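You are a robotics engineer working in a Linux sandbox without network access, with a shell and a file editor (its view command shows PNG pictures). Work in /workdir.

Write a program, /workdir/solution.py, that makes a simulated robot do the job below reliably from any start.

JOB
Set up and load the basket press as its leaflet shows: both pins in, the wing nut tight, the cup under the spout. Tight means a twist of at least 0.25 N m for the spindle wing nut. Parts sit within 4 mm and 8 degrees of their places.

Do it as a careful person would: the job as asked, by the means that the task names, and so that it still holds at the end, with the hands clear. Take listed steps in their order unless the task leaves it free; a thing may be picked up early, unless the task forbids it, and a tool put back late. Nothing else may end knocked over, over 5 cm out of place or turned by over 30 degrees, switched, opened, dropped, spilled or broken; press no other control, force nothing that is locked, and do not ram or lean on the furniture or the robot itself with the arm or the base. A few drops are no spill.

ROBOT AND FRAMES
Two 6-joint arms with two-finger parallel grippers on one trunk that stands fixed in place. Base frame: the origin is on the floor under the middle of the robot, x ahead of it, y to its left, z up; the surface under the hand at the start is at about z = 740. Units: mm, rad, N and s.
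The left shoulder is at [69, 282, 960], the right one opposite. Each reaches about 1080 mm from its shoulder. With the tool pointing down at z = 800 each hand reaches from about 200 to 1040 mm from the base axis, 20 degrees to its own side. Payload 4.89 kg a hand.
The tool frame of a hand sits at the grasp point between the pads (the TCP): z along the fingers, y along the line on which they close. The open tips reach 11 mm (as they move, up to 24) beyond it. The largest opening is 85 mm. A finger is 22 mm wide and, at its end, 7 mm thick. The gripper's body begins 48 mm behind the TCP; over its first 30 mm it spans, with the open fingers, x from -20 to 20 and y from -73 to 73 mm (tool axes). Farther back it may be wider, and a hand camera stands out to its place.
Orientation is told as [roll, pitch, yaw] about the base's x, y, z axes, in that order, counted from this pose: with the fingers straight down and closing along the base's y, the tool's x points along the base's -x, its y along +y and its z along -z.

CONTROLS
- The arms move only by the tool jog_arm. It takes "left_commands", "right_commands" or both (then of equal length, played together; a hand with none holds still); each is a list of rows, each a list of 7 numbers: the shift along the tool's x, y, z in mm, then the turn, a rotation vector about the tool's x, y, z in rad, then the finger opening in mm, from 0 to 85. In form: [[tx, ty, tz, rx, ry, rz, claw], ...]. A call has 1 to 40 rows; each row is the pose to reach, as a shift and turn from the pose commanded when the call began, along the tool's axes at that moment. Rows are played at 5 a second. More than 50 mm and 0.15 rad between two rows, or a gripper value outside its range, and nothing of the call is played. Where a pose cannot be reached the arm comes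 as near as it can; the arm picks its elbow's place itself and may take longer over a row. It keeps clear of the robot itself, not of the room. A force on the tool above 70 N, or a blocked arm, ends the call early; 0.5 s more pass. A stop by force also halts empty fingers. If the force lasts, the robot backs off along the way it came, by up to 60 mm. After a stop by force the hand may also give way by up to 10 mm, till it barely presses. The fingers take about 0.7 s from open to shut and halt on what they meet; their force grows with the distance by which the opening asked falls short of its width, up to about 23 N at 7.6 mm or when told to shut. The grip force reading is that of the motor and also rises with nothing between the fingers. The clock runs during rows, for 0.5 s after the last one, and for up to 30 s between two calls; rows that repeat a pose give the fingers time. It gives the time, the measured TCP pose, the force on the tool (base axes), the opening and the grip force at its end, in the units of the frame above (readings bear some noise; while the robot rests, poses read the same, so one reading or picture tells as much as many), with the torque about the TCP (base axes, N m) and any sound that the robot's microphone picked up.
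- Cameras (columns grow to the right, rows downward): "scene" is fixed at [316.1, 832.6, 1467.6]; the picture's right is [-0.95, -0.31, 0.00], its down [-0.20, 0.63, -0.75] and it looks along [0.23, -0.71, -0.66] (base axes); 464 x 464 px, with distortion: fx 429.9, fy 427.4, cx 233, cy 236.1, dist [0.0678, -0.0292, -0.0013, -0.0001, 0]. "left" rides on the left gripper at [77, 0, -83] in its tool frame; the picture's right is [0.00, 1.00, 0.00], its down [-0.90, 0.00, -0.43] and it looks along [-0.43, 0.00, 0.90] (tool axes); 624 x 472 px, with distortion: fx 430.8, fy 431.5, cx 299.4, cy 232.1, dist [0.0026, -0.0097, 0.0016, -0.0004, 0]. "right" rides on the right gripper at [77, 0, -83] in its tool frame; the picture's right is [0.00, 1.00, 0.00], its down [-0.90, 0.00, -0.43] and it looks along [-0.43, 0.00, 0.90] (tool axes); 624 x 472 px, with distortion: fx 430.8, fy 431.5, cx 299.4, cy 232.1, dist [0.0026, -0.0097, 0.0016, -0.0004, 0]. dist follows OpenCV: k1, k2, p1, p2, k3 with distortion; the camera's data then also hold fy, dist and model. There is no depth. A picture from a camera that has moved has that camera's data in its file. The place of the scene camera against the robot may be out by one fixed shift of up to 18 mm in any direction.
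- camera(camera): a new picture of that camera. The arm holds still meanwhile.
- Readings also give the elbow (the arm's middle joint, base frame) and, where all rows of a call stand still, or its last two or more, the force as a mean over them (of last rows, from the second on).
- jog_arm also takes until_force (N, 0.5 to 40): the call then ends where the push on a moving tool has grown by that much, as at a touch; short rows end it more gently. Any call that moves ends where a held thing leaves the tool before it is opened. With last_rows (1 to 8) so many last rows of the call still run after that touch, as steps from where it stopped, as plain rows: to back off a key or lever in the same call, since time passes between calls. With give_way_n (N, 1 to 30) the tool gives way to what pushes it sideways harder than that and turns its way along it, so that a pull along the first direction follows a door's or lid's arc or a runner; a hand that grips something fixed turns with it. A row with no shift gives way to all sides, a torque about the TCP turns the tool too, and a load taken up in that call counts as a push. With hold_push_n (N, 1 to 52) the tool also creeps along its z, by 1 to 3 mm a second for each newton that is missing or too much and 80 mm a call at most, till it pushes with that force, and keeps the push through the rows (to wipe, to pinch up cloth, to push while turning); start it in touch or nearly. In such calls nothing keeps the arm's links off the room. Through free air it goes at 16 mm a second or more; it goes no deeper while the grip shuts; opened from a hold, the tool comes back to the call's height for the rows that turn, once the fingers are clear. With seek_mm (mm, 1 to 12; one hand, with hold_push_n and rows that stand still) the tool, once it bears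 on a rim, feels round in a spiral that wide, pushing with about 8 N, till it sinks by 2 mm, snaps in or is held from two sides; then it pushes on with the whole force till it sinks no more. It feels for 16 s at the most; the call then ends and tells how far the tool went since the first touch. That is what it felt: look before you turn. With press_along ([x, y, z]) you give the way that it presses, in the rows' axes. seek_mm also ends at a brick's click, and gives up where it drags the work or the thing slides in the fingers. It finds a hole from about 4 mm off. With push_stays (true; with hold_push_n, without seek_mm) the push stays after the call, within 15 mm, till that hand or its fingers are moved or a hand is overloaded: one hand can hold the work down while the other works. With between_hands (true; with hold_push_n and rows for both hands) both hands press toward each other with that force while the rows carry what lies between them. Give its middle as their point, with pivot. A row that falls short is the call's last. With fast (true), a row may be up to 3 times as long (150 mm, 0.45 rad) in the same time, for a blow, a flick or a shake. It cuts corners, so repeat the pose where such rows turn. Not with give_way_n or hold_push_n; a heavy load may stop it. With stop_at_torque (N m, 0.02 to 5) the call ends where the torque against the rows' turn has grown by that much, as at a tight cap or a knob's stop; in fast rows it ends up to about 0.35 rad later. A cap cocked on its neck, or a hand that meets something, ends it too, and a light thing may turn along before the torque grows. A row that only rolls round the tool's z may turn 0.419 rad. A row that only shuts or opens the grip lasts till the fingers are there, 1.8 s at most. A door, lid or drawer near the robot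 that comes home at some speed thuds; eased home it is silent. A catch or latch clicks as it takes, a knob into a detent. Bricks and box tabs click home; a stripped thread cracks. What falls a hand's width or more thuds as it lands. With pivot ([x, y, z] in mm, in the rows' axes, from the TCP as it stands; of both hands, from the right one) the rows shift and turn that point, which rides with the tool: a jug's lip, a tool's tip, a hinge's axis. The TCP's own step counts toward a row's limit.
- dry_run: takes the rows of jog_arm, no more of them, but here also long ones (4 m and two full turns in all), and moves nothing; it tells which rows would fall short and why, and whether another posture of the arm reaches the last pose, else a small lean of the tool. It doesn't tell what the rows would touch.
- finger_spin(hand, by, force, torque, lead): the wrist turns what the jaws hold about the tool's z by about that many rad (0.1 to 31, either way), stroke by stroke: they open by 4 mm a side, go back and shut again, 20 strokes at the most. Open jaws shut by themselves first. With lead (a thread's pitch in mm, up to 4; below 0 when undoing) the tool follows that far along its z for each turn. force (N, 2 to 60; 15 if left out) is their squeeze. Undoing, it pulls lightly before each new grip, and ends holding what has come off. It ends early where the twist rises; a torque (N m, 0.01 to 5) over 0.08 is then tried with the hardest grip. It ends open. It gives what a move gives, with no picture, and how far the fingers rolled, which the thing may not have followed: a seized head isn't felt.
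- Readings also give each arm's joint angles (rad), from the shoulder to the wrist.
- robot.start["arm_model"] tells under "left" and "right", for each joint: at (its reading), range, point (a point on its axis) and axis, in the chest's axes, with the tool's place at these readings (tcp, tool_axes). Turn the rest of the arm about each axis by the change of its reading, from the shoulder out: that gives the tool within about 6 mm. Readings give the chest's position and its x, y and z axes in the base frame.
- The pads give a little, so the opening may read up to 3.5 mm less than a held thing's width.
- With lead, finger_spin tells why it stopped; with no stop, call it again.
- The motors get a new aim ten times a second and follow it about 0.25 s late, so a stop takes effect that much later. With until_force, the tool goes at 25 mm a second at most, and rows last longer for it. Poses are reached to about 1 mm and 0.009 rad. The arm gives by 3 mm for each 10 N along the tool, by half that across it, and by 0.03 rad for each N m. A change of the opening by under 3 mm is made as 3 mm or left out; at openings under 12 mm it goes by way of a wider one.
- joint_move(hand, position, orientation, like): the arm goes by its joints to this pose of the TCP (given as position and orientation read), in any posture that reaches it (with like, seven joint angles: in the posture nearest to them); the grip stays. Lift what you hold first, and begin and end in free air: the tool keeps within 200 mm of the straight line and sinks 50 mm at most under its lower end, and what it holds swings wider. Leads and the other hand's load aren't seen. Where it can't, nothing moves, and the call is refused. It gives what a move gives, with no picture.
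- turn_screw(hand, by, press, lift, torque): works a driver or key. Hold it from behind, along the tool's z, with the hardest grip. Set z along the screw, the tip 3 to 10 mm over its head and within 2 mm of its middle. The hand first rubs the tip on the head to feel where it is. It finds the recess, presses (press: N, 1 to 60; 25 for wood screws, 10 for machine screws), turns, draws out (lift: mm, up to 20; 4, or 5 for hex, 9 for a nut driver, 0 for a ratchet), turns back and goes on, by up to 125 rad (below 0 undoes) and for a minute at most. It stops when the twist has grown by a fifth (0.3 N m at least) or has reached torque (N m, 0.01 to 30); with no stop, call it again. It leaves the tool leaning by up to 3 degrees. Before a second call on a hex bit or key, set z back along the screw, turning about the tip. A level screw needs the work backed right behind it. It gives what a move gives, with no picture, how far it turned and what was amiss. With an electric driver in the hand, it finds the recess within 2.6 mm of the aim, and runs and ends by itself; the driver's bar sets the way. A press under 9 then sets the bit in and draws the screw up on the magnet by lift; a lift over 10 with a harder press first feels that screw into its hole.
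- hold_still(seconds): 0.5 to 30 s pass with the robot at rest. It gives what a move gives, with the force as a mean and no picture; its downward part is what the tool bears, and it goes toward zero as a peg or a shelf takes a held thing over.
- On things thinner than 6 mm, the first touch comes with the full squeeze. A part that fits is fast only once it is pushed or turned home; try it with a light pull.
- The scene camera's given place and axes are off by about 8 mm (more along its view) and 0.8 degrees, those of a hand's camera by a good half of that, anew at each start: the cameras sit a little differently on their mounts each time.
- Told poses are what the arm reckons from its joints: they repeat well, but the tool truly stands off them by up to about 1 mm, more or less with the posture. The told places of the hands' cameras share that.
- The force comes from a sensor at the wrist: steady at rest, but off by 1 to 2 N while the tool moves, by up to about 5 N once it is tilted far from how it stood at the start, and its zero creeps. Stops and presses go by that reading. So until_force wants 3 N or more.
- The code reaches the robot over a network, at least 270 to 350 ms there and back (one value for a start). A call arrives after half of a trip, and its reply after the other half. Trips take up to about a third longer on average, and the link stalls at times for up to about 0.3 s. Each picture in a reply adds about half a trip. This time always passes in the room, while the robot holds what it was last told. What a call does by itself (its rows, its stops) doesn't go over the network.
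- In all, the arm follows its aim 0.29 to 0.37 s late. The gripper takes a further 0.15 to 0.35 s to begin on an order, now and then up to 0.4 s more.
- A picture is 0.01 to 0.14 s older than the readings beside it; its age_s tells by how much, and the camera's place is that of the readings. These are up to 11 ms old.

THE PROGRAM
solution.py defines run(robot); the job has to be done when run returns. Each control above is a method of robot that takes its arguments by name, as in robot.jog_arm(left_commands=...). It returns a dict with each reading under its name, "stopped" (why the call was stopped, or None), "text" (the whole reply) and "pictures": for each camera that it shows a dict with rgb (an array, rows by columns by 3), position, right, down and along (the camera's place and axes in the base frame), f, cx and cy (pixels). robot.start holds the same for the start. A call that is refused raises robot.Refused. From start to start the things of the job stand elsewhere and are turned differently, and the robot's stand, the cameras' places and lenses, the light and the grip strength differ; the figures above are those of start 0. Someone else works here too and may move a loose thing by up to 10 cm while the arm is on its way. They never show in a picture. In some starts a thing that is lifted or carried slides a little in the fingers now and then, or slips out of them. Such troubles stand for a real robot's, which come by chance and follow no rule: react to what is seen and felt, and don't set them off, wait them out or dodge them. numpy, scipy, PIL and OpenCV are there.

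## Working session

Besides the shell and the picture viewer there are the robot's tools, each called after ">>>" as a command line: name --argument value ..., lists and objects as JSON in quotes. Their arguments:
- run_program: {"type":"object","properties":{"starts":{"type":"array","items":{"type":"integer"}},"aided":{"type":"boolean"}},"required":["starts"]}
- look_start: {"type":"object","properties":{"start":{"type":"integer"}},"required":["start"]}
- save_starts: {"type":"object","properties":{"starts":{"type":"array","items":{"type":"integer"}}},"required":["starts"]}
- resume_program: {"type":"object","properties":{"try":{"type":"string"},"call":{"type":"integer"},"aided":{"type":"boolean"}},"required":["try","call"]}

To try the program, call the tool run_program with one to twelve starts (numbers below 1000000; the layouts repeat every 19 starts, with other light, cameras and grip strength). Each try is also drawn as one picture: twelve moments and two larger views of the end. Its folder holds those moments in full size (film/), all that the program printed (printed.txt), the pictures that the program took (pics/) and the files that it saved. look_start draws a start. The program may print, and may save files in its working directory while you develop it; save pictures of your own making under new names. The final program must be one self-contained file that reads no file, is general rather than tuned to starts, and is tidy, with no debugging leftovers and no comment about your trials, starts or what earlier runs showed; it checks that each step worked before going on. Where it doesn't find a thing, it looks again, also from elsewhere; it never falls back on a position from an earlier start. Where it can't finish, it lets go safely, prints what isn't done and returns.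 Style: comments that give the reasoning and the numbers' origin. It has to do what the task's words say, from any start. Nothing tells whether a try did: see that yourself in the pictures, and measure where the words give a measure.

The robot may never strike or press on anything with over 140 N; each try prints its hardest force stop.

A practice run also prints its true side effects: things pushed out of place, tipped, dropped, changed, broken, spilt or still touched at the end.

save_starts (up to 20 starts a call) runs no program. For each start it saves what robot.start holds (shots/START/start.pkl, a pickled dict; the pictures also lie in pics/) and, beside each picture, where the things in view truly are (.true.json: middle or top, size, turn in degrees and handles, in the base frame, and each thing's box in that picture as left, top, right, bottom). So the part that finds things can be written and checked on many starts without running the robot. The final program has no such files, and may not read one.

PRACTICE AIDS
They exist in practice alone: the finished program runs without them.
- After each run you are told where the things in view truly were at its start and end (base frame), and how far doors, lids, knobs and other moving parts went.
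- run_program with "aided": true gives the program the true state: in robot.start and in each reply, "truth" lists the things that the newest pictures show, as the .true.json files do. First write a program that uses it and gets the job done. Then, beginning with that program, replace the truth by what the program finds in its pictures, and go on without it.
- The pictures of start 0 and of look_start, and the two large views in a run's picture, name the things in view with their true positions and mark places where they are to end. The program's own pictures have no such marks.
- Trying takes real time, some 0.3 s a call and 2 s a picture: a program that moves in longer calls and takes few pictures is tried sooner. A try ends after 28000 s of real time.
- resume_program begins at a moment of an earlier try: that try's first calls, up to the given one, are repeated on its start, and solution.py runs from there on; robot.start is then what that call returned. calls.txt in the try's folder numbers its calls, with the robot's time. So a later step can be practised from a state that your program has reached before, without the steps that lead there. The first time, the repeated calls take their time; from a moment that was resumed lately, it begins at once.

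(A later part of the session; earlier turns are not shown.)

```bash
cd /workdir; cat src/f_body.py; cat src/g_arm.py
```

```text
# --------------------------------------------------------------------------------------
# The robot's body: gripper outline (measured from pictures of one hand) and arm geometry.
# --------------------------------------------------------------------------------------
WIDE = 85.0
FINGER = Shape(Solid(box(-11.5, 11.5, 0, 7.5), -38, 0.5, edges=""),
               Solid(box(-11.5, 11.5, 7, 14), -38, -5, edges=""),
               Solid(box(-16, 16, -2, 34), -58, -34, edges=""))


def tip_reach(opening):
    """How far the fingertips stand past the TCP: they swing on a 57 mm link, from 11 to 24.7."""
    return np.sqrt(57.15 ** 2 - (opening / 2 - 5.2) ** 2) - 32.4


def finger_poses(opening):
    return [flat(yaw=turn) @ pose((0, opening / 2, tip_reach(opening))) for turn in (0, np.pi)]


def beads(a, b, radius, spacing=None):
    """Balls (x, y, z, radius) that fill the rod from a to b."""
    a, b = np.array(a, float), np.array(b, float)
    count = int(np.linalg.norm(b - a) / (spacing or 0.7 * radius)) + 2
    return np.c_[np.linspace(a, b, count), np.full(count, float(radius))]


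@functools.lru_cache(maxsize=None)
def gripper_balls(opening):
    """The gripper as balls in the tool's frame; the radii hold a margin, none at the pads."""
    y, tip = opening / 2, tip_reach(opening)
    knuckle = (66 - 0.08 * (WIDE - opening), -88 + 0.27 * (WIDE - opening))
    side = [beads((x, y + dy, tip), (x, y + dy, tip - 37), 0, 5)
            for x in (-11, -5.5, 0, 5.5, 11) for dy in (0, 7)]
    side += [beads((x, y + 13, tip - 7), (x, y + 13, tip - 37), 0.5, 6) for x in (-8, 0, 8)]
    for x in (-1, 1):
        side += [beads((7 * x, y + 7, tip - 44), (7 * x, y + 25, tip - 48), 8.5),
                 beads((7 * x, y + 25, tip - 48), (7 * x, *knuckle), 8.5),
                 beads((8 * x, y + 7, tip - 44), (13 * x, 13, -77), 8.5)]
    side += [beads((0, 6, -66), (0, 26, -84), 19)]
    side = np.vstack(side)
    return np.vstack([side, side * (1, -1, 1, 1), beads((0, 0, -125), (0, 0, -200), 44),
                      beads((-36, 0, -100), (-36, 0, -110), 26), beads((45, 0, -118), (82, 0, -100), 22)])


class Kinematics:
    """A six-joint arm with an offset wrist, in the posture it starts in (elbow up)."""

    def __init__(self, model, chest, outward):
        points = apply(chest, model["point"])
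        self.base, self.outward = points[0], outward
        self.limits = np.array(model["range"], float)[[0, 1, 3, 4, 5, 6]]
        self.shoulder_in = np.linalg.norm(points[1] - points[0])
        self.wrist_in = np.linalg.norm(points[5] - points[4])
        self.forearm = np.linalg.norm(points[4] - points[3])
        across = unit(points[0] - points[1])
        self.elbow_in = (points[0] - points[3]) @ across
        self.upper_arm = np.linalg.norm(np.cross(points[3] - points[1], across))
        axis = chest[:3, :3] @ np.array(model["axis"][5], float)
        tcp = apply(chest, model["tcp"])
        self.wrist_link = abs((points[6] - points[5]) @ axis)
        self.tool_length = np.linalg.norm(np.cross(tcp - points[5], axis))

    def _frame(self, heading):
        return np.array([np.cos(heading), np.sin(heading), 0]), np.array([-np.sin(heading), np.cos(heading), 0])

    def solve(self, T, slack=0.05):
        """Joint angles for a tool pose, or None if it lies out of reach or near a joint's end."""
        axis = T[:3, 2]
        wrist = T[:3, 3] - self.tool_length * axis - self.base
        offset, distance = self.elbow_in + self.wrist_in, np.hypot(wrist[0], wrist[1])
        if distance < 1.5 * offset:
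            return None
        heading = np.arctan2(wrist[1], wrist[0]) + self.outward * np.arcsin(offset / distance)
        ahead, left = self._frame(heading)
        swing = np.arccos(np.clip(-self.outward * axis @ left, -1, 1))
        # Pointing inward the wrist is singular; folded outward, the hand meets the forearm at 2.6.
        if not 0.4 + slack < swing < 2.45 - slack:
            return None
        link = unit(np.cross(axis, left))
        forward, rise = (wrist - self.wrist_link * link) @ ahead, (wrist - self.wrist_link * link)[2]
        bend = (forward ** 2 + rise ** 2 - self.upper_arm ** 2 - self.forearm ** 2) / (2 * self.upper_arm * self.forearm)
        if not -1 < bend < np.cos(0.2 + slack):  # an arm almost straight follows badly
            return None
        elbow = np.arccos(bend)
        shoulder = np.arctan2(forward, rise) - np.arctan2(self.forearm * np.sin(elbow),
                                                          self.upper_arm + self.forearm * bend)
        pitch = np.arctan2(-link[2], link @ ahead)
        roll = np.arctan2(np.cross(-link, T[:3, 0]) @ axis, -link @ T[:3, 0])
        joints = np.array([-self.outward * heading, shoulder, elbow, shoulder + elbow - pitch, swing,
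                           -self.outward * roll])
        inside = (joints > self.limits[:, 0] + slack) & (joints < self.limits[:, 1] - slack)
        return joints if inside.all() else None

    def chain(self, joints):
        """Elbow, the three wrist points, the sideways direction and the tool's pose."""
        ahead, left = self._frame(-self.outward * joints[0])
        inward = -self.outward * left
        shoulder, fore, pitch = joints[1], joints[1] + joints[2], joints[1] + joints[2] - joints[3]
        elbow = self.base + self.elbow_in * inward + self.upper_arm * (np.sin(shoulder) * ahead + np.cos(shoulder) * UP)
        first = elbow + self.forearm * (np.sin(fore) * ahead + np.cos(fore) * UP)
        second = first + self.wrist_in * inward
        link = np.cos(pitch) * ahead - np.sin(pitch) * UP
        third = second + self.wrist_link * link
        axis = np.sin(joints[4]) * np.cross(left, link) + np.cos(joints[4]) * inward
        T = np.eye(4)
        T[:3] = np.c_[-link, np.cross(link, axis), axis, third + self.tool_length * axis]
        return elbow, first, second, third, inward, T @ flat(yaw=-self.outward * joints[5])

    def tool(self, joints):
        return self.chain(joints)[-1]

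    def screws(self, joints):
        """How each joint shifts and turns the hand, per rad: one column a joint, in the base frame."""
        back = inv(self.tool(joints))
        return np.transpose([twist_of(self.tool(joints + step) @ back) for step in 1e-4 * np.eye(6)]) / 1e-4

    def balls(self, joints):
        """The wrist, the forearm's tube and the other links as balls, some 10 mm thicker than they are."""
        elbow, first, second, third, inward, T = self.chain(joints)
        link, axis, fore = unit(third - second), T[:3, 2], unit(first - elbow)
        upper, shoulder = elbow + (self.shoulder_in - self.elbow_in) * inward, self.base + self.shoulder_in * inward
        wrist = [beads(first, second, 50), beads(second - 20 * link, third, 50),
                 beads(third - 20 * axis, third + 40 * axis, 48)]
        links = [np.array([(*first - 20 * inward, 52), (*first + 30 * fore, 46)]),
                 beads(elbow, upper + 15 * inward, 68), beads(upper, shoulder, 66),
                 beads(shoulder, self.base, 72), beads(self.base, self.base - 160 * UP, 80)]
        return np.vstack(wrist), beads(elbow, first, 50, spacing=20), np.vstack(links)


# --------------------------------------------------------------------------------------
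# Moving: what stands in the way, and arms that go round it.
# --------------------------------------------------------------------------------------
FAR = 40.0  # clearances are only worked out up to this
TRAVEL_MARGIN = 15.0


class Trouble(Exception):
    """A step did not work out; the caller may try it another way."""


class Stuck(Exception):
    """The job cannot go on."""


class Surprise(Trouble):
    """The hand felt something else than it should have, near a point."""

    def __init__(self, point, message):
        super().__init__(message)
        self.point = point


class Lost(Surprise):
    """A thing is no longer where it was thought to be."""

    def __init__(self, thing, message):
        super().__init__(thing.middle, message)
        self.thing = thing


class Thing:
    """Something on the table, with the pose at which it was last seen or left."""

    def __init__(self, shape, T, kind=None, margin=0.0):
        self.shape, self.pose, self.kind, self.margin = shape, T, kind, margin
        self.place = None  # the place in the press that it fills

    @property
    def middle(self):
        return apply(self.pose, self.shape.middle)

    def balls(self):
        points = self.shape.points[::len(self.shape.points) // 200 + 1]
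        return np.c_[points, np.zeros(len(points))]


def moved(T, balls):
    return np.c_[apply(T, balls[:, :3]), balls[:, 3]]


def ball_gap(a, b):
    return (cdist(a[:, :3], b[:, :3]) - a[:, 3:] - b[:, 3]).min()


class World:
    def __init__(self, table):
        self.table = table
        self.unseen = 290.0  # till the table is surveyed, anything may stand a leaflet high on it
        self.things, self.press = [], None
        self.floor_plan = None  # places on the table, and the room that clutter leaves round each
        self.failed = []  # the grasps that did not work

    def bare_room(self, points):
        """How far points are from the table's edge and from all on it that is not of the kit."""
        places, room = self.floor_plan
        cells = (points[:, :2] - places[0, 0, :2]) / (places[1, 1, :2] - places[0, 0, :2])
        return ndimage.map_coordinates(room, cells.T, order=0)

    def headroom(self, balls):
        """The least height of the balls over the table, and over what may lie on it unseen."""
        over = balls[:, 0] > 150  # the table begins in front of the robot's stand
        return min((balls[over, 2] - balls[over, 3]).min(initial=np.inf) - self.table - self.unseen, FAR)

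    def clearance(self, balls, ignore=()):
        """The least distance of the balls from the things on the table."""
        points, radii = balls[:, :3], balls[:, 3]
        least = FAR
        for thing in self.things:
            if thing not in ignore:
                near = np.linalg.norm(points - thing.middle, axis=1) - radii < thing.shape.radius + FAR
                if near.any():
                    distance = thing.shape.distance(apply(inv(thing.pose), points[near]))
                    least = min(least, (distance - radii[near]).min() - thing.margin)
        return least

    def bulk(self, ignore=()):
        return [(thing.shape, thing.pose) for thing in self.things if thing not in ignore]


class Arm:
    def __init__(self, robot, side, world):
        self.robot, self.side, self.world = robot, side, world
        self.outward = 1 if side == "left" else -1
        chest = pose(robot.start["chest position"])
        chest[:3, :3] = np.array(robot.start["chest axes"]).T
        self.kinematics = Kinematics(robot.start["arm_model"][side], chest, self.outward)
        self.lens, self.other = Lens(), None
        self.held, self.hold, self.grasp = None, None, None  # hold: its pose in the tool's frame
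        self.note(robot.start)
        self.told_aim, self.asked_opening = self.told, WIDE  # what was last commanded
        self.mount = inv(self.told) @ View(robot.start["pictures"][side], self.lens, self.screws).told

    # ---- readings and pictures
    def note(self, reply):
        def reading(name):
            return np.array(reply[f"{self.side}_{name}"], float)

        self.told = pose(reading("position"), Rotation.from_euler("xyz", reading("orientation")).as_rotvec()) @ TOOL_DOWN
        self.joints = reading("joint angles")[[0, 1, 3, 4, 5, 6]]
        self.screws = self.kinematics.screws(self.joints)
        self.force, self.torque = reading("force"), reading("wrist_torque")
        self.opening, self.squeeze = float(reading("opening")), float(reading("grasp_force"))
        self.stopped = reply["stopped"]
        if self.held:
            self.held.pose = self.tool @ self.hold

    @property
    def tool(self):
        return self.lens.correction(self.screws) @ self.told

    @property
    def aim(self):
        return self.lens.correction(self.screws) @ self.told_aim

    def fingers(self):
        return [(FINGER, self.tool @ T) for T in finger_poses(min(self.opening, WIDE))]

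    def look(self):
        picture = self.robot.camera(camera=self.side)["pictures"][self.side]
        return View(picture, self.lens, self.screws, self.fingers() + self.other.fingers())

    def aimed(self, target, distance, heading=0.0, slant=0.0):
        """The tool pose from which the camera sees the target, slanting by that much toward heading."""
        camera = flat(*target, heading) @ pose(turn=(0, -slant, 0)) @ TOOL_DOWN @ flat(z=-distance, yaw=np.pi / 2)
        return camera @ inv(self.mount @ self.lens.offset)

    def downward(self):
        """The way down, along the tool's axes."""
        return [float(-part) for part in self.aim[2, :3]]

    # ---- plain moves
    def send(self, poses, opening=None, **options):
        """Play tool poses as rows; returns why it stopped early, if it did."""
        if opening is not None:
            self.asked_opening = float(np.clip(opening, 0, WIDE))
        poses = list(poses)
        while poses:
            rows = []
            while poses and len(rows) < 40:
                step = inv(self.aim) @ poses[0]
                if rows and np.linalg.norm(turn_of(step)) > 3.1416:  # a rotation vector wraps at pi
                    break
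                rows.append([*map(float, step[:3, 3]), *map(float, turn_of(step)), self.asked_opening])
                last = self.told_aim @ pose(rows[-1][:3], rows[-1][3:6])
                poses.pop(0)
            reply = self.robot.jog_arm(**{f"{self.side}_commands": rows}, **options)
            self.note(reply)
            self.other.note(reply)
            self.told_aim = self.told if self.stopped or "hold_push_n" in options else last
            if self.held and self.opening < self.grasp.width / 2:
                thing, self.held = self.held, None
                raise Lost(thing, f"the {thing.kind.name} slipped out of the fingers")
            if self.stopped:
                break
        return self.stopped

    def line(self, goal, step=25.0, opening=None, **options):
        return self.send(steps(self.aim, goal, step), opening, **options)

    def rise(self, *heights):
        """Go straight up through these heights, one row each."""
        self.send([shifted(self.aim, height * UP) for height in heights])

    def grip(self, opening):
        self.send([self.aim] * 2, opening)

    # ---- planned moves
    def body(self, joints):
        """The arm and its hand as balls, for the other arm to keep off."""
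        hand = moved(self.kinematics.tool(joints), gripper_balls(round(self.opening)))
        return np.vstack([*self.kinematics.balls(joints), hand[::2]])

    def clearance(self, path, gripper):
        """The least clearance along a list of joint angles: from things and arms, and from the table."""
        other, balls, least = self.other.body(self.other.joints), [], FAR
        for joints in path:
            wrist, tube, links = self.kinematics.balls(joints)
            hand = moved(self.kinematics.tool(joints), gripper)
            balls.append(np.vstack([hand, wrist, tube, links]))
            least = min(least, ball_gap(hand[hand[:, 3] > 8], np.vstack([tube, links])), ball_gap(balls[-1], other))
        balls = np.vstack(balls)
        return np.array([min(least, self.world.clearance(balls, [self.held])), self.world.headroom(balls)])

    def room(self, T, opening, ignore=()):
        """The clearance at one tool pose, as if the other arm were away; the tips may near the table."""
        world, joints = self.world, self.kinematics.solve(T, slack=0.12)
        hand = moved(T, gripper_balls(round(opening)))
        if joints is None or hand[:, 2].min() < world.table + 0.4:
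            return -np.inf
        wrist, tube, links = self.kinematics.balls(joints)
        bulky = hand[hand[:, 3] > 8]
        # The smooth tube is 38 mm in radius: at a pinch its margin can be spent.
        near_tube = world.clearance(tube, ignore)
        return min(ball_gap(bulky, np.vstack([tube, links])) - 10, max(near_tube, 0.4 * (near_tube + 13)),
                   world.headroom(np.vstack([bulky, wrist, links])),
                   world.clearance(np.vstack([hand, wrist, links]), ignore))

    def sweep(self, start, end, step, turn):
        """Joint angles from start to end, so close that the tool moves by step and turn at most."""
        tools = [self.kinematics.tool(joints) for joints in np.linspace(start, end, 7)]
        count = 6 * max(max(d / step, a / turn) for d, a in map(gap, tools, tools[1:]))
        return np.linspace(start, end, int(count) + 2)

    def route(self, goal, opening):
        """A short chain of joint angles to the goal that keeps clear of everything."""
        solve = self.kinematics.solve
        gripper = gripper_balls(round(self.opening))
        if self.held:
            gripper = np.vstack([gripper, moved(self.hold, self.held.balls())])
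        elif abs(opening - self.opening) > 5:
            gripper = np.vstack([gripper, gripper_balls(round(opening))])
        ends = [self.joints, solve(goal, slack=0.0)]
        if ends[1] is None:
            raise Trouble("a pose lies out of reach")
        # A leg that begins or ends in a tight place may stay as tight.
        margins = [np.minimum(TRAVEL_MARGIN, self.clearance([end], gripper) - 1) for end in ends]
        if margins[1].min() < -5:
            raise Trouble("a pose is not clear")
        nodes, blocked, free = list(ends), set(), set()
        rng = np.random.default_rng(1)
        for scatter in (0, 0.15, 0.3, 0.5):
            # Waypoints: raised, and where the reach gives out drawn in toward the shoulder.
            for share, rise in itertools.product((0, 0.5, 1), (50, 110, 180, 260, 340)):
                T = self.kinematics.tool(ends[0] + share * (ends[1] - ends[0]) + rng.normal(size=6) * scatter)
                back = unit((self.kinematics.base - T[:3, 3]) * (1, 1, 0))
                options = (solve(shifted(T, rise * UP + pull * back)) for pull in (0, 60, 130, 220))
                joints = next((option for option in options if option is not None), None)
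                if joints is not None and self.clearance([joints], gripper).min() > TRAVEL_MARGIN:
                    nodes.append(joints)
            places = np.array([self.kinematics.tool(joints)[:3, 3] for joints in nodes])
            costs = cdist(places, places) + 60 * cdist(nodes, nodes) + 30
            if margins[0][1] < 0:  # a hand that is down among unseen things leaves upward
                blocked |= {(0, k) for k in np.flatnonzero(unit(places - places[0])[:, 2] < 0.6)}
            while chain := cheapest_chain(costs, blocked):
                for leg in zip(chain, chain[1:]):
                    if leg not in free:
                        margin = np.min([(TRAVEL_MARGIN,) * 2] + [margins[k] for k in leg if k < 2], axis=0)
                        path = self.sweep(nodes[leg[0]], nodes[leg[1]], 15, 0.12)
                        if (self.clearance(path, gripper) < margin).any():
                            blocked.add(leg)
                            break
                        free.add(leg)
                else:
                    return [nodes[k] for k in chain]
        raise Trouble("no clear way")

    def travel(self, goal, opening=None):
        # Rows count from the commanded pose, which is not told after a stop. In free air the
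        # reading stands for it.
        self.told_aim = self.told
        opening = self.asked_opening if opening is None else opening
        chain = self.route(goal, opening)
        step = 30 if self.held else 45  # a row may be 50 mm and 0.15 rad
        path = np.vstack([self.sweep(a, b, step, 0.13)[1:] for a, b in zip(chain, chain[1:])])
        poses = [self.aim] + [self.kinematics.tool(joints) for joints in path]
        # Ease in and out.
        poses = [between(poses[0], poses[1], 0.35)] + poses[1:-1] + [between(poses[-2], goal, 0.7), goal, goal]
        self.send(poses, opening)
        if self.stopped or gap(self.tool, goal)[0] > 12:
            raise Trouble(f"the {self.side} arm did not get there ({self.stopped})")
        self.told_aim = self.told


def cheapest_chain(costs, blocked):
    """Dijkstra from node 0 to node 1, leaving out the blocked legs."""
    queue, done = [(0.0, (0,))], set()
    while queue:
        cost, chain = heapq.heappop(queue)
        here = chain[-1]
        if here == 1:
            return chain
        if here not in done:
            done.add(here)
            for there in range(len(costs)):
                if there not in done and (here, there) not in blocked:
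                    heapq.heappush(queue, (cost + costs[here, there], chain + (there,)))
    return None
```

```bash
cd /workdir; cat src/h_plan.py
```

```text
# --------------------------------------------------------------------------------------
# Planning: where each part goes, the ways to hold it, and the choice among them.
# --------------------------------------------------------------------------------------
HOVER = 85.0  # from this far behind a grasp, the part lies in the middle of the hand's picture
LEANS = np.radians([0, 12, -12, 24, -24, 36, -36, 48, -48])


class Grasp:
    """A way to hold a part: the tool's pose in the part's frame, and the width between the pads."""

    def __init__(self, tool, width, play, cost):
        self.tool, self.width, self.cost = tool, width, cost
        self.opening = min(WIDE, width + 2 * play)  # on the way to the part
        self.release = min(self.opening, width + 7)


def pinches(spot, axis, width, bite, cost=0.0, leans=LEANS, play=6.0, down=-UP):
    """Grasps from above that close on a spot along an axis, leaning about that axis.

    The pads' lowest corner ends bite mm under the spot; a leaning pad meets the spot near that
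    corner. Spot, axis and the way down are given in the part's frame.
    """
    frame = pose(spot)
    across = unit(np.cross(axis, down))
    frame[:3, :3] = np.c_[across, axis, np.cross(across, axis)]
    grasps = []
    for lean in leans:
        aside = 9.6 * np.sin(lean)
        depth = (bite - (11 - abs(aside)) * abs(np.sin(lean))) / np.cos(lean)
        tool = frame @ pose(turn=(0, lean, 0)) @ pose((aside, 0, depth - tip_reach(width)))
        grasps += [Grasp(tool @ flat(yaw=flip), width, play, cost + 1.5 * lean ** 2) for flip in (0, np.pi)]
    return grasps


ROUND = [level(k * np.pi / 12) for k in range(12)]
STAVE_GAPS = {k: level(k * np.pi / 10) for k in range(-4, 5)}

# The grasps with which upright parts go into the press.
# A half is held by its wall, at a gap between two staves, so that each pad lies on both.
HALF_GRASPS = [grasp for k in range(-3, 4) for bite, cost in ((12, 0), (6, 0.5))
               for grasp in pinches(56.3 * STAVE_GAPS[k] + (HALF_HEIGHT - 9) * UP, STAVE_GAPS[k],
                                    7.5, bite, cost + 0.06 * k * k, LEANS[:7], play=7)]
GRASPS = {
    BLACK_HALF: HALF_GRASPS,
    SILVER_HALF: HALF_GRASPS,
    # Bags and boards are held across, beside the notch, where the inner finger clears the spindle.
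    MASH_BAG: [grasp for y in (-26, -22, 22, 26)
               for grasp in pinches((24.5, y, BAG_HEIGHT - 12), X, 46, 9, 0.1 * (abs(y) - 22), play=8)],
    HALF_MOON: [grasp for y in (-26, -22, 22, 26) for grasp in pinches((25, y, 8), X, 48, 6, 0.1 * (abs(y) - 22))],
    PRESS_BLOCK: pinches((0, 0, 15), X, 73.4, 7) + [
        grasp for x in (-24, 0, 24) for grasp in pinches((x, 0, 16), Y, 21.4, 8, 0.3 + abs(x) / 50)],
    THRUST_PLATE: [grasp for axis in ROUND for grasp in pinches((0, 0, 16), axis, 32, 5.5)],
    WING_NUT: pinches((0, 0, 13), Y, 28.4, 8) + pinches((0, 0, 14), X, 59.2, 7, 0.5),
    MUST_CUP: [grasp for axis in ROUND for grasp in pinches((0, 0, 30), axis, 47, 8)],
    # A pin lies flat and has to stand: the hand's leans before and after add up to a right angle.
    BASKET_PIN: pinches((0, 0, 10), Y, 14, 5.5, down=X,
                        leans=np.radians([0, 10, -10, 20, -20, 27, -27, 34, -34, 45, -45, 54, -54])),
}

# All the lines on which a part can be pinched at all, as (spot, axis, width): for one that is
# hemmed in or has fallen over.
HALF_LINES = ([(56.3 * axis + z * UP, axis, 7.5) for axis in STAVE_GAPS.values() for z in (7, 36, 65)]
              + [(56.3 * axis + 36 * UP, UP, 71.6) for axis in STAVE_GAPS.values()])
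LINES = {
    BLACK_HALF: HALF_LINES,
    SILVER_HALF: HALF_LINES,
    MASH_BAG: [((24.5, y, z), X, 48) for y in (-22, 0, 22) for z in (13, 26, 39)]
    + [((x, y, 26), UP, BAG_HEIGHT) for x, y in ((16, 0), (34, 0), (22, -25), (22, 25))],
    HALF_MOON: [((25, y, 7), level(turn), 50) for y in (-12, 0, 12) for turn in (-0.3, 0, 0.3)]
    + [((x, y, 7), UP, BOARD_HEIGHT) for x, y in ((17, 0), (40, 0), (12, -30), (12, 30))],
    PRESS_BLOCK: [((0, 0, 13), X, 73.4)] + [((x, 0, 13), axis, width) for x in (-28, 0, 28)
                                            for axis, width in ((Y, 21.4), (UP, BLOCK_HEIGHT))],
    THRUST_PLATE: [((0, 0, z), axis, width) for axis in ROUND for z, width in ((16, 32), (4.5, 67.8))]
    + [(side * 28 * axis + 4 * UP, UP, 8.2) for axis in ROUND[::2] for side in (-1, 1)],
    WING_NUT: [((0, 0, 11), axis, 28.4) for axis in ROUND[4:9]] + [((0, 0, 14), X, 59.2), ((0, 0, 11), UP, 22)]
    + [((x, 0, 14), Y, 7.6) for x in (-27, 27)],
    MUST_CUP: [((0, 0, z), axis, width) for axis in ROUND for z, width in ((12, 44), (30, 47))] + [((0, 0, 21), UP, 41.5)],
    BASKET_PIN: [((0, 0, z), level(np.pi / 2 + turn), width) for turn in (-0.2, 0, 0.2)
                 for z, width in ((22, 14), (10, 14), (-2, 14), (-14, 5.8), (-26, 5.8))]
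    + [((0, y, -7), UP, PIN_SHAFT + PIN_HEAD) for y in (-6, 0, 6)],
}


def spare_grasps(thing, table):
    """Grasps on all of a thing's lines that are level enough as it lies now."""
    down, grasps = -thing.pose[2, :3], []
    for (spot, axis, width), play in itertools.product(LINES[thing.kind], (5.5, 3.2)):
        slope = abs(down @ axis)
        # The lower finger's outer edge stays 1.3 mm over the table.
        room = apply(thing.pose, spot)[2] - table - 1.3 - (width / 2 + play + 7) * slope
        for bite in {min(room, 9.0), min(room, 4.0)}:
            if slope < 0.6 and bite > 1.5:
                grasps += pinches(spot, axis, width, bite, 0.1 * (15 - bite - play) + slope, play=play, down=down)
    return grasps


class Place:
    """Where a part belongs, in the press's frame.

    mouth: the height from which on the part has to be well lined up.
    drop: the fingers do not fit into the basket beside this part, so they let go at its rim.
    entry: the part comes down that far to the side of its place and then moves in.
    thread: the part is let go that far above its place, and then screwed down.
    """

    def __init__(self, name, kind, T, mouth, drop=False, entry=(0, 0, 0), thread=0.0):
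        self.name, self.kind, self.pose, self.mouth = name, kind, T, mouth
        self.drop, self.entry, self.thread = drop, np.array(entry, float), thread
        self.free_turn = kind is BASKET_PIN or kind is WING_NUT or not kind.repeats
        count = 24 if self.free_turn else kind.repeats
        self.variants = [T @ flat(z=thread, yaw=2 * np.pi * k / count) for k in range(count)]
        self.thing, self.done = None, False

    def error(self, T):
        """How far the middle of a part at T is from its place (mm), and how far it is turned (rad)."""
        D, middle = inv(self.pose) @ T, self.kind.shape.middle
        turn = 0.0 if self.free_turn else wrap(yaw_of(D), 2 * np.pi / self.kind.repeats)
        return np.linalg.norm(apply(D, middle) - middle), np.hypot(turn, tilt_of(D))


BOARD_LEVEL = FLOOR + BAG_HEIGHT
BLOCK_LEVEL = BOARD_LEVEL + BOARD_HEIGHT
PLATE_LEVEL = BLOCK_LEVEL + BLOCK_HEIGHT
NUT_LEVEL = PLATE_LEVEL + PLATE_HEIGHT
FIRST_TURN = 1.5  # the nut is turned this far onto the thread before it is let go


def leaflet():
    """The leaflet's steps in their order. The back of the press is its side away from the spout."""
    sides = (("back", 0), ("front", np.pi))
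    return [
        Place("black-hooped half", BLACK_HALF, flat(z=FLOOR), FLOOR + 3),
        # The halves meet with hardly a gap, and the tray leaves 8 mm round them.
        Place("silver-hooped half", SILVER_HALF, flat(z=FLOOR, yaw=np.pi), FLOOR + 3, entry=(-4, 0, 0)),
        *(Place(f"{name} pin", BASKET_PIN, flat(0, y, FLOOR + SILVER_LUG_TOP), FLOOR + SILVER_LUG_TOP)
          for name, y in (("first", -POST_Y), ("second", POST_Y))),
        *(Place(f"{name} mash bag", MASH_BAG, flat(z=FLOOR, yaw=yaw), RIM, drop=True) for name, yaw in sides),
        *(Place(f"{name} board", HALF_MOON, flat(z=BOARD_LEVEL, yaw=yaw), RIM, drop=True) for name, yaw in sides),
        *(Place(f"{name} block", PRESS_BLOCK, flat(0, y, BLOCK_LEVEL), RIM) for name, y in (("first", 20), ("second", -20))),
        Place("thrust plate", THRUST_PLATE, flat(z=PLATE_LEVEL), SPINDLE_TOP),
        Place("wing nut", WING_NUT, flat(z=NUT_LEVEL), SPINDLE_TOP, thread=SPINDLE_TOP - 4 - NUT_LEVEL),
        # The spout overhangs the cup's rim by 9 mm.
        Place("cup", MUST_CUP, flat(CUP_X, 0, CUP_LEVEL), CUP_LEVEL, entry=(-15, 0, 0))]


def tightness(room):
    """What a clearance costs: nothing from 8 mm on, and under 1 mm it will not do."""
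    return np.inf if room < 1 else max(0.0, 8 - room) ** 2 / 16


def strain(arm, T):
    """What a posture costs: a nearly straight elbow or a wrist near its end leaves no way to correct."""
    joints = arm.kinematics.solve(T, slack=0.12)
    if joints is None:
        return np.inf
    return 2 * max(0.0, 0.7 - joints[2]) + max(0.0, abs(joints[5]) - 2.4) + max(0.0, abs(joints[4] - np.pi / 2) - 0.7)


def slant_of(T):
    """How far the z axis of a tool or camera is from pointing straight down."""
    return np.pi - tilt_of(T)


def taking_cost(arm, thing, grasp):
    """The cost of taking a thing where it lies."""
    tool = thing.pose @ grasp.tool
    cost = strain(arm, tool) + 2 * max(0.0, slant_of(tool @ arm.mount) - 0.5) ** 2  # steep views measure best
    cost += 2 * arm.world.failed.count(grasp)
    for T, opening, ignore in ((tool, grasp.opening, ()), (tool, grasp.width, (thing,)),
                               (tool @ flat(z=-25), grasp.opening, ()), (tool @ flat(z=-55), grasp.opening, ()),
                               (tool @ flat(z=-HOVER), WIDE, ()), (shifted(tool, 40 * UP), grasp.width, (thing,)),
                               (shifted(tool, 100 * UP), grasp.width, (thing,))):
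        if cost < np.inf:
            cost += tightness(arm.room(T, opening, ignore) + 3 * (T is not tool))
    return cost


def release_pose(world, place, target, hold, width):
    """The pose at which a part is let go that lies at hold in the tool's frame."""
    if place is None or not place.drop:
        return target
    tips = apply(target @ inv(hold), gripper_balls(round(width))[:, :3])[:, 2].min()
    return shifted(target, max(0.0, world.press.pose[2, 3] + RIM + 1.5 - tips) * UP)


def giving_cost(arm, thing, grasp, target, place=None):
    """The cost of bringing a thing down to a pose, in the press or on the table."""
    world = arm.world
    tool = release_pose(world, place, target, inv(grasp.tool), grasp.width) @ grasp.tool
    ignore = [thing]
    if place and place.drop:
        ignore += [other for other in world.things if other.place and other.kind in HALVES]
    rise = max(60.0, world.press.pose[2, 3] + SPINDLE_TOP + 20 - target[2, 3]) if place else 100.0
    cost = strain(arm, tool) + 0.03 * (tool[2, 3] - (target @ grasp.tool)[2, 3])
    stations = [shifted(tool, height * UP) for height in (0, 25, rise)]
    if place and place.kind is BASKET_PIN:
        # From some 28 degrees off the pin's axis the camera sees the point past the head, and
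        # sees it shift against the hole whichever way.
        sight = unit((tool @ arm.mount)[:3, 3] - target[:3, 3])
        cost += 8 * (np.arccos(sight[2]) - 0.5) ** 2
    if place and place.entry.any():
        stations += [shifted(T, world.press.pose[:3, :3] @ place.entry) for T in stations]
    if place and place.thread:
        stations += [target @ flat(z=z, yaw=-turn) @ grasp.tool
                  for z, turn in ((0, FIRST_TURN / 2), (0, FIRST_TURN), (60, FIRST_TURN))]
    for T in stations:
        if cost < np.inf:
            cost += tightness(arm.room(T, grasp.release, ignore) + 3 * (T[2, 3] > tool[2, 3] + 1))
    return cost


def cheapest(options, bound=np.inf):
    """The (cost, choice) that costs least, of (least cost, choice, function that gives the rest)."""
    best = (bound, None)
    for least, choice, rest in sorted(options, key=lambda option: option[0]):
        if least < best[0]:
            best = min(best, (least + rest(), choice), key=lambda pair: pair[0])
    return best


def usable(holds, cost_of):
    """The (cost, arm, grasp) that can be done, the cheapest first."""
    costs = [(grasp.cost + cost_of(arm, grasp), arm, grasp) for arm, grasp in holds]
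    return sorted((entry for entry in costs if entry[0] < np.inf), key=lambda entry: entry[0])


def hands_apart(first, second):
    """Whether a second hand can come to a part that the first one holds, and the first one leave."""
    stations = [(0, first.opening, 0, second.opening), (0, first.width, 0, second.width),
                (0, first.width, 25, second.opening), (0, first.width, 50, WIDE), (0, first.width, HOVER, WIDE),
                (25, first.opening, 0, second.width), (50, first.opening, 0, second.width)]
    # The fingers' points lie 5 mm apart, so less than that may already be a touch.
    return all(ball_gap(moved(first.tool @ flat(z=-back), gripper_balls(round(opening))),
                        moved(second.tool @ flat(z=-away), gripper_balls(round(other)))) > 6
               for back, opening, away, other in stations)


def meeting_pose(giver, thing, first, second):
    """A pose of the thing in the air at which both arms can hold it, or None."""
    taker = giver.other

    def rest(T):
        stations = [(giver, T @ first.tool @ flat(z=-back)) for back in (0, 60)]
        stations += [(taker, T @ second.tool @ flat(z=-back)) for back in (0, HOVER)]
        if min(arm.room(tool, WIDE, [thing]) for arm, tool in stations) < 20:
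            return np.inf
        joints = [arm.kinematics.solve(tool) for arm, tool in stations]
        near = min(ball_gap(np.vstack(giver.kinematics.balls(joints[0])), taker.body(joints[2])),
                   ball_gap(np.vstack(taker.kinematics.balls(joints[2])), giver.body(joints[0])))
        return 0.0 if near > 25 else np.inf

    rng = np.random.default_rng(2)
    poses = [pose(rng.uniform((420, -200, 180), (700, 200, 400)) + giver.world.table * UP, turn)
             for turn in Rotation.random(1500, 3).as_rotvec()]
    return cheapest((strain(giver, T @ first.tool) + strain(taker, T @ second.tool) + slant_of(T @ second.tool) / 4,
                     T, functools.partial(rest, T)) for T in poses)[1]


class Plans:
    """The ways to get a thing to a place or nearer to it. Each gives its (cost, details)."""

    def __init__(self, arms, thing, place, spots):
        self.arms, self.thing, self.place, self.spots = arms, thing, place, spots
        self.world = arms[0].world
        self.targets = [self.world.press.pose @ variant for variant in place.variants]
        self.holds = list(itertools.product(arms, GRASPS[thing.kind]))

    def takings(self):
        spare = itertools.product(self.arms, spare_grasps(self.thing, self.world.table))
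        return usable([*self.holds, *spare], lambda arm, grasp: taking_cost(arm, self.thing, grasp))

    def givings(self):
        return usable(self.holds, lambda arm, grasp: min(giving_cost(arm, self.thing, grasp, T, self.place)
                                                         for T in self.targets))

    def onward_cost(self, T, options):
        """What the cheapest of some (cost, arm, grasp) would cost if the thing lay at T."""
        start, self.thing.pose = self.thing.pose, T
        cost = cheapest((cost, arm, functools.partial(taking_cost, arm, self.thing, grasp))
                        for cost, arm, grasp in options)[0]
        self.thing.pose = start
        return cost

    def direct(self):
        """In one go: (arm, grasp, target)."""
        def options():
            for arm, grasp in self.holds:
                if strain(arm, self.thing.pose @ grasp.tool) < np.inf:
                    taking = functools.lru_cache(functools.partial(taking_cost, arm, self.thing, grasp))
                    for target in self.targets:
                        def rest(taking=taking, details=(arm, self.thing, grasp, target, self.place)):
                            return taking() + (giving_cost(*details) if taking() < np.inf else 0)

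                        yield grasp.cost, (arm, grasp, target), rest

        return cheapest(options())

    def way_round(self):
        """Lay it down upright where a direct move can follow: (arm, grasp, spot)."""
        firsts = [entry for entry in self.takings if slant_of(self.thing.kind.rest @ entry[2].tool) < 1.0]
        best = (np.inf, None)
        for T in self.spots if firsts and self.givings else ():
            cost, details = cheapest((cost, (arm, grasp, T), functools.partial(giving_cost, arm, self.thing, grasp, T))
                                     for cost, arm, grasp in firsts)
            if cost + self.givings[0][0] < best[0]:
                best = min(best, (cost + self.onward_cost(T, self.givings), details), key=lambda pair: pair[0])
            if best[0] < firsts[0][0] + self.givings[0][0] + 1.5:
                break
        return best[0] + 0.5, best[1]

    def hand_over(self):
        """Set a fallen part upright by passing it to the other hand: (arm, grasp, other's grasp, pose)."""
        kind = self.thing.kind
        seconds = sorted((grasp for grasp in GRASPS[kind] if slant_of(kind.rest @ grasp.tool) < 0.5),
                         key=lambda grasp: grasp.cost)
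        for cost, arm, first in [] if kind.upright(self.thing.pose) else self.takings[:60]:
            for second in itertools.islice((grasp for grasp in seconds if hands_apart(first, grasp)), 2):
                T = meeting_pose(arm, self.thing, first, second)
                if T is not None:
                    return cost + 6, (arm, first, second, T)
        return np.inf, None

    def drag(self):
        """Slide a low part under the shut fingertips to where it can be grasped: (arm, touch, shift)."""
        thing, world = self.thing, self.world
        top = np.r_[thing.middle[:2], apply(thing.pose, thing.shape.corners)[:, 2].max()]
        if top[2] > world.table + 30:  # a taller one would tip over
            return np.inf, None
        touches = [flat(*top, heading) @ TOOL_DOWN @ pose(turn=(0, lean, 0)) @ pose((11 * np.sign(lean), 0, -tip_reach(0)))
                   for heading in np.arange(16) * np.pi / 8 for lean in (0, -0.45, 0.45, -0.85, 0.85)]

        def touching_cost(arm, T):
            return strain(arm, T) + sum(tightness(arm.room(shifted(T, height * UP), 0, [thing])) for height in (0, 50))

        starts = [(touching_cost(arm, T) + tightness(arm.room(T @ flat(z=-HOVER), WIDE)), arm, T)
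                  for arm in self.arms for T in touches]
        starts = [start for start in starts if start[0] < np.inf]
        holds = [(grasp.cost, arm, grasp) for arm, grasp in self.holds]
        for distance, heading in itertools.product((40, 80, 120, 160, 200), np.arange(24) * np.pi / 12):
            way = np.linspace(0, distance, distance // 20 + 1)[1:, None] * level(heading)
            swept = np.vstack([moved(shifted(thing.pose, shift), thing.balls()) for shift in way])
            if starts and world.clearance(swept, [thing]) > 8 and world.bare_room(swept[:, :3]).min() > 0:
                cost = self.onward_cost(shifted(thing.pose, way[-1]), holds)
                if cost < 3:
                    cost, details = cheapest(
                        (least, (arm, inv(thing.pose) @ T, way[-1]),
                         lambda arm=arm, T=T: max(touching_cost(arm, shifted(T, shift)) for shift in way))
                        for least, arm, T in starts)
                    if details:
                        return cost + 8, details
        return np.inf, None
```

```bash
cd /workdir; cat src/i_bench.py
```

```text
# --------------------------------------------------------------------------------------
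# Knowing the table: a survey with both hand cameras, and a fresh look before each grasp.
# --------------------------------------------------------------------------------------
AREA = np.array([(170, -700), (1200, 700)])  # all that the arms can reach of the table
STOCK = {SILVER_HALF: 1, BLACK_HALF: 1, MASH_BAG: 2, HALF_MOON: 2, THRUST_PLATE: 1, WING_NUT: 1,
         MUST_CUP: 1, BASKET_PIN: 2, PIN_HOLDER: 1, PRESS_BLOCK: 2}
SEEN = 0.3  # the least support of a fit to a part that is looked at closely


class Bench:
    """The two arms, and what they know of the table."""

    def __init__(self, robot):
        self.world = World(TABLE)
        self.arms = [Arm(robot, side, self.world) for side in ("left", "right")]
        self.arms[0].other, self.arms[1].other = self.arms[::-1]

    def park(self, arm):
        aside = flat(340, arm.outward * 600, self.world.table + 400) @ TOOL_DOWN
        if not arm.held and gap(arm.tool, aside)[0] > 20:
            arm.travel(aside, WIDE)

    def visit(self, arm, T):
        """The view from a tool pose, in a list that is empty if the arm cannot get there."""
        try:
            self.park(arm.other)
            arm.travel(T, WIDE)
        except Trouble:
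            return []
        return [arm.look()]

    def sweep_table(self, shift=0.0):
        """Views of the whole table from above; the hand turns between them, for the calibration."""
        views = []
        for arm in self.arms:
            for x, y, heading, slant in ((400, 450, 0.2, 0), (420, 130, -0.9, 0), (670, 110, 0.6, 0.1), (950, 120, -0.5, 0.5),
                                         (900, 450, 0.1, 0.4), (640, 520, 1.2, 0.2)):
                target = (x + shift, arm.outward * (y - shift), self.world.table)
                views += self.visit(arm, arm.aimed(target, 490, arm.outward * heading + shift / 100, slant))
        return views

    def look_round(self, arm, target, distance, count, slants=(-0.5, -0.15, 0.2, 0.55), start=None):
        """Views of a point from as different sides as the arm can reach, beginning near the pose start."""
        def apart(A, B):
            return np.dot(gap(A @ arm.mount, B @ arm.mount), (1, 60))

        start = arm.tool if start is None else start
        easels = [(thing.shape, thing.pose) for thing in self.world.things if thing.shape is EASEL]
        options = [arm.aimed(target, distance, heading, slant)
                   for heading in np.arange(12) * np.pi / 6 for slant in slants]
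        options = [T for T in options if arm.room(T, WIDE) > 20 and not any(
            shape.hides(apply(inv(U), [target]), (inv(U) @ T @ arm.mount)[:3, 3])[0] for shape, U in easels)]
        views, visited = [], []
        while options and len(views) < count:
            ranks = [-min(apart(T, U) for U in visited) if visited else apart(T, start) for T in options]
            visited.append(options.pop(int(np.argmin(ranks))))
            views += self.visit(arm, visited[-1])
        return views

    def look_at(self, target, distance, count):
        """Views of a point by the nearer arm, and by the other one as far as they are too few."""
        views = []
        for arm in sorted(self.arms, key=lambda arm: np.linalg.norm(target - arm.kinematics.base)):
            views += self.look_round(arm, target, distance, count - len(views))
        return views

    def survey(self):
        """Find the press, set the cameras right on it, then find the easels and the parts."""
        world, views = self.world, []
        for shift in (0, 90, -70):
            views += self.sweep_table(shift)
            learn_wood(views, world.table)
            guesses = Chart(views, *AREA, world.table).matches(THE_PRESS, THE_PRESS.rests[0])[:1]
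            if guesses:
                press = fit(PRESS, guesses[0], views, (5, 5, 0.01, 1e-5, 1e-5, 0.04))[0]
                press, support = calibrate(press, views, (6, 3, 1.5))
                if support > 0.5:
                    break
        else:
            raise Trouble("the press was not found")
        world.press = Thing(PRESS, press)
        world.things = [world.press]
        while len(world.things) < 5:
            T = Chart(views, *(AREA + ((0, -300), (100, 300))), world.table, world.bulk([world.press])).easel()
            if T is None:
                break
            world.things.append(Thing(EASEL, T, margin=3.0))
        with self.wary():
            for arm in self.arms[::-1]:  # only close views tell a camera's shift from its turn
                views += self.look_round(arm, apply(press, (-30, 0, 70)), 235, 5)
        world.press.pose = calibrate(press, views, (4, 2, 1, 0))[0]
        world.table = world.press.pose[2, 3]
        chart = self.chart(views, *AREA)
        for kind in STOCK:
            finds = chart.find(kind, world.bulk(), kind.rests[:1])[:STOCK[kind]]
            world.things += [Thing(kind.shape, T, kind) for quality, T in finds if quality > kind.bar]
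        world.floor_plan = chart.bare([thing for thing in world.things if thing.kind])
        with self.wary():
            self.track_down(chart)

    @contextlib.contextmanager
    def wary(self):
        """Keep the arms over the tallest loose part, as long as it is unsure what lies where."""
        self.world.unseen = HALF_HEIGHT + 10
        try:
            yield
        finally:
            self.world.unseen = 0.0

    def chart(self, views, low, high):
        easels = [(thing.shape, thing.pose) for thing in self.world.things if thing.shape is EASEL]
        return Chart(views, low, high, self.world.table, easels)

    def missing(self, kind):
        return STOCK[kind] - sum(thing.kind is kind for thing in self.world.things)

    def track_down(self, chart):
        """Look closely at what may be a missing part, standing or fallen over."""
        world = self.world
        for kind in filter(self.missing, STOCK):
            leads = [(quality, apply(T, kind.shape.middle)) for quality, T in chart.find(kind, world.bulk(), kind.rests, 6)]
            # What has been there from the start is likelier to be clutter.
            leads = [(quality * (1 if world.bare_room(middle[None])[0] else 0.6), middle) for quality, middle in leads]
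            for quality, middle in sorted(leads, key=lambda lead: -lead[0])[:3]:
                if self.missing(kind) and quality > 0.5 * kind.bar:
                    self.examine(kind, middle)

    def examine(self, kind, middle):
        """Add the part that close views show at a point, however it lies, if there is one."""
        world, views = self.world, self.look_at(middle, 230, 3)
        reach = kind.shape.radius + 40
        finds = self.chart(views, middle - reach, middle + reach).find(kind, world.bulk(), kind.rests, 4) if views else []
        for quality, T in finds[:1]:
            if quality > 0.85 * kind.bar:
                world.things.append(Thing(kind.shape, T, kind))

    def review(self, point):
        """Look round a point, where something may have been moved or have fallen."""
        world = self.world
        spot = np.array([*point[:2], world.table])
        with self.wary():
            views = self.look_at(spot, 420, 3)
            for thing in [thing for thing in world.things if thing.kind and not thing.place]:
                if sum(view.shows(thing.middle[None], world.bulk([thing]))[0] for view in views) > 1:
                    try:
                        self.see_again(thing, views)
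                    except Lost:
                        world.things.remove(thing)
            if views:
                self.track_down(self.chart(views, spot - 280, spot + 280))

    def search(self, kind):
        """Look over the whole table for a loose part of a kind."""
        for shift in (60, -50):
            with self.wary():
                self.track_down(self.chart(self.sweep_table(shift), *AREA))
            if any(thing.kind is kind and not thing.place for thing in self.world.things):
                return
        raise Stuck(f"a {kind.name} was not found")

    def see_again(self, thing, views):
        """Fit a loose thing anew."""
        kind, world = thing.kind, self.world
        axes = thing.pose @ inv(kind.rest)
        axes[:3, 3] = thing.middle
        # Only two views tell whether it lies flat or with one end raised.
        spread = (3, 3, 1, 1e-5, 0.08, 0.1) if kind is BASKET_PIN and len(views) > 1 else (3, 3, 0.1, 1e-5, 1e-5, 0.08)
        T, support = fit(thing.shape, thing.pose, views, spread, world.bulk([thing]), axes)
        if support * kind.likeness([T], views, [view.open_pixels() for view in views])[0] ** 0.15 < SEEN:
            raise Lost(thing, f"the {kind.name} is not where it had been")
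        thing.pose = shifted(T, max(0.0, world.table - apply(T, thing.shape.points)[:, 2].min()) * UP)

    def see_press(self, views):
        """The press as these views have it: this takes out what the arm is off by in this posture."""
        press = self.world.press
        T, support = fit(PRESS, press.pose, views, (0.4, 0.4, 0.2, 1e-5, 1e-5, 0.001), self.world.bulk([press]))
        return T if support > 0.4 else press.pose

    def free_spots(self, thing, rest):
        """Poses on bare table, clear of all else, in which a thing can be laid down; near ones first."""
        world, centred = self.world, shifted(rest, -apply(rest, thing.shape.middle) * (1, 1, 0))
        reach = np.linalg.norm(apply(centred, thing.shape.corners)[:, :2], axis=1).max()
        places, room = (array[::10, ::10] for array in world.floor_plan)
        places = places[room > max(reach, 40)]  # the fingers need room as well
        middle = np.array([520, 0, world.table])  # both arms reach well here
        order = np.argsort(np.linalg.norm(places - middle, axis=1) + 0.3 * np.linalg.norm(places - thing.middle, axis=1))
        clear = (place for place in places[order] if world.clearance(np.array([(*place + 20 * UP, reach)]), [thing]) > 35)
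        return [flat(*place, yaw) @ centred for place in itertools.islice(clear, 12) for yaw in np.arange(8) * np.pi / 4]
```

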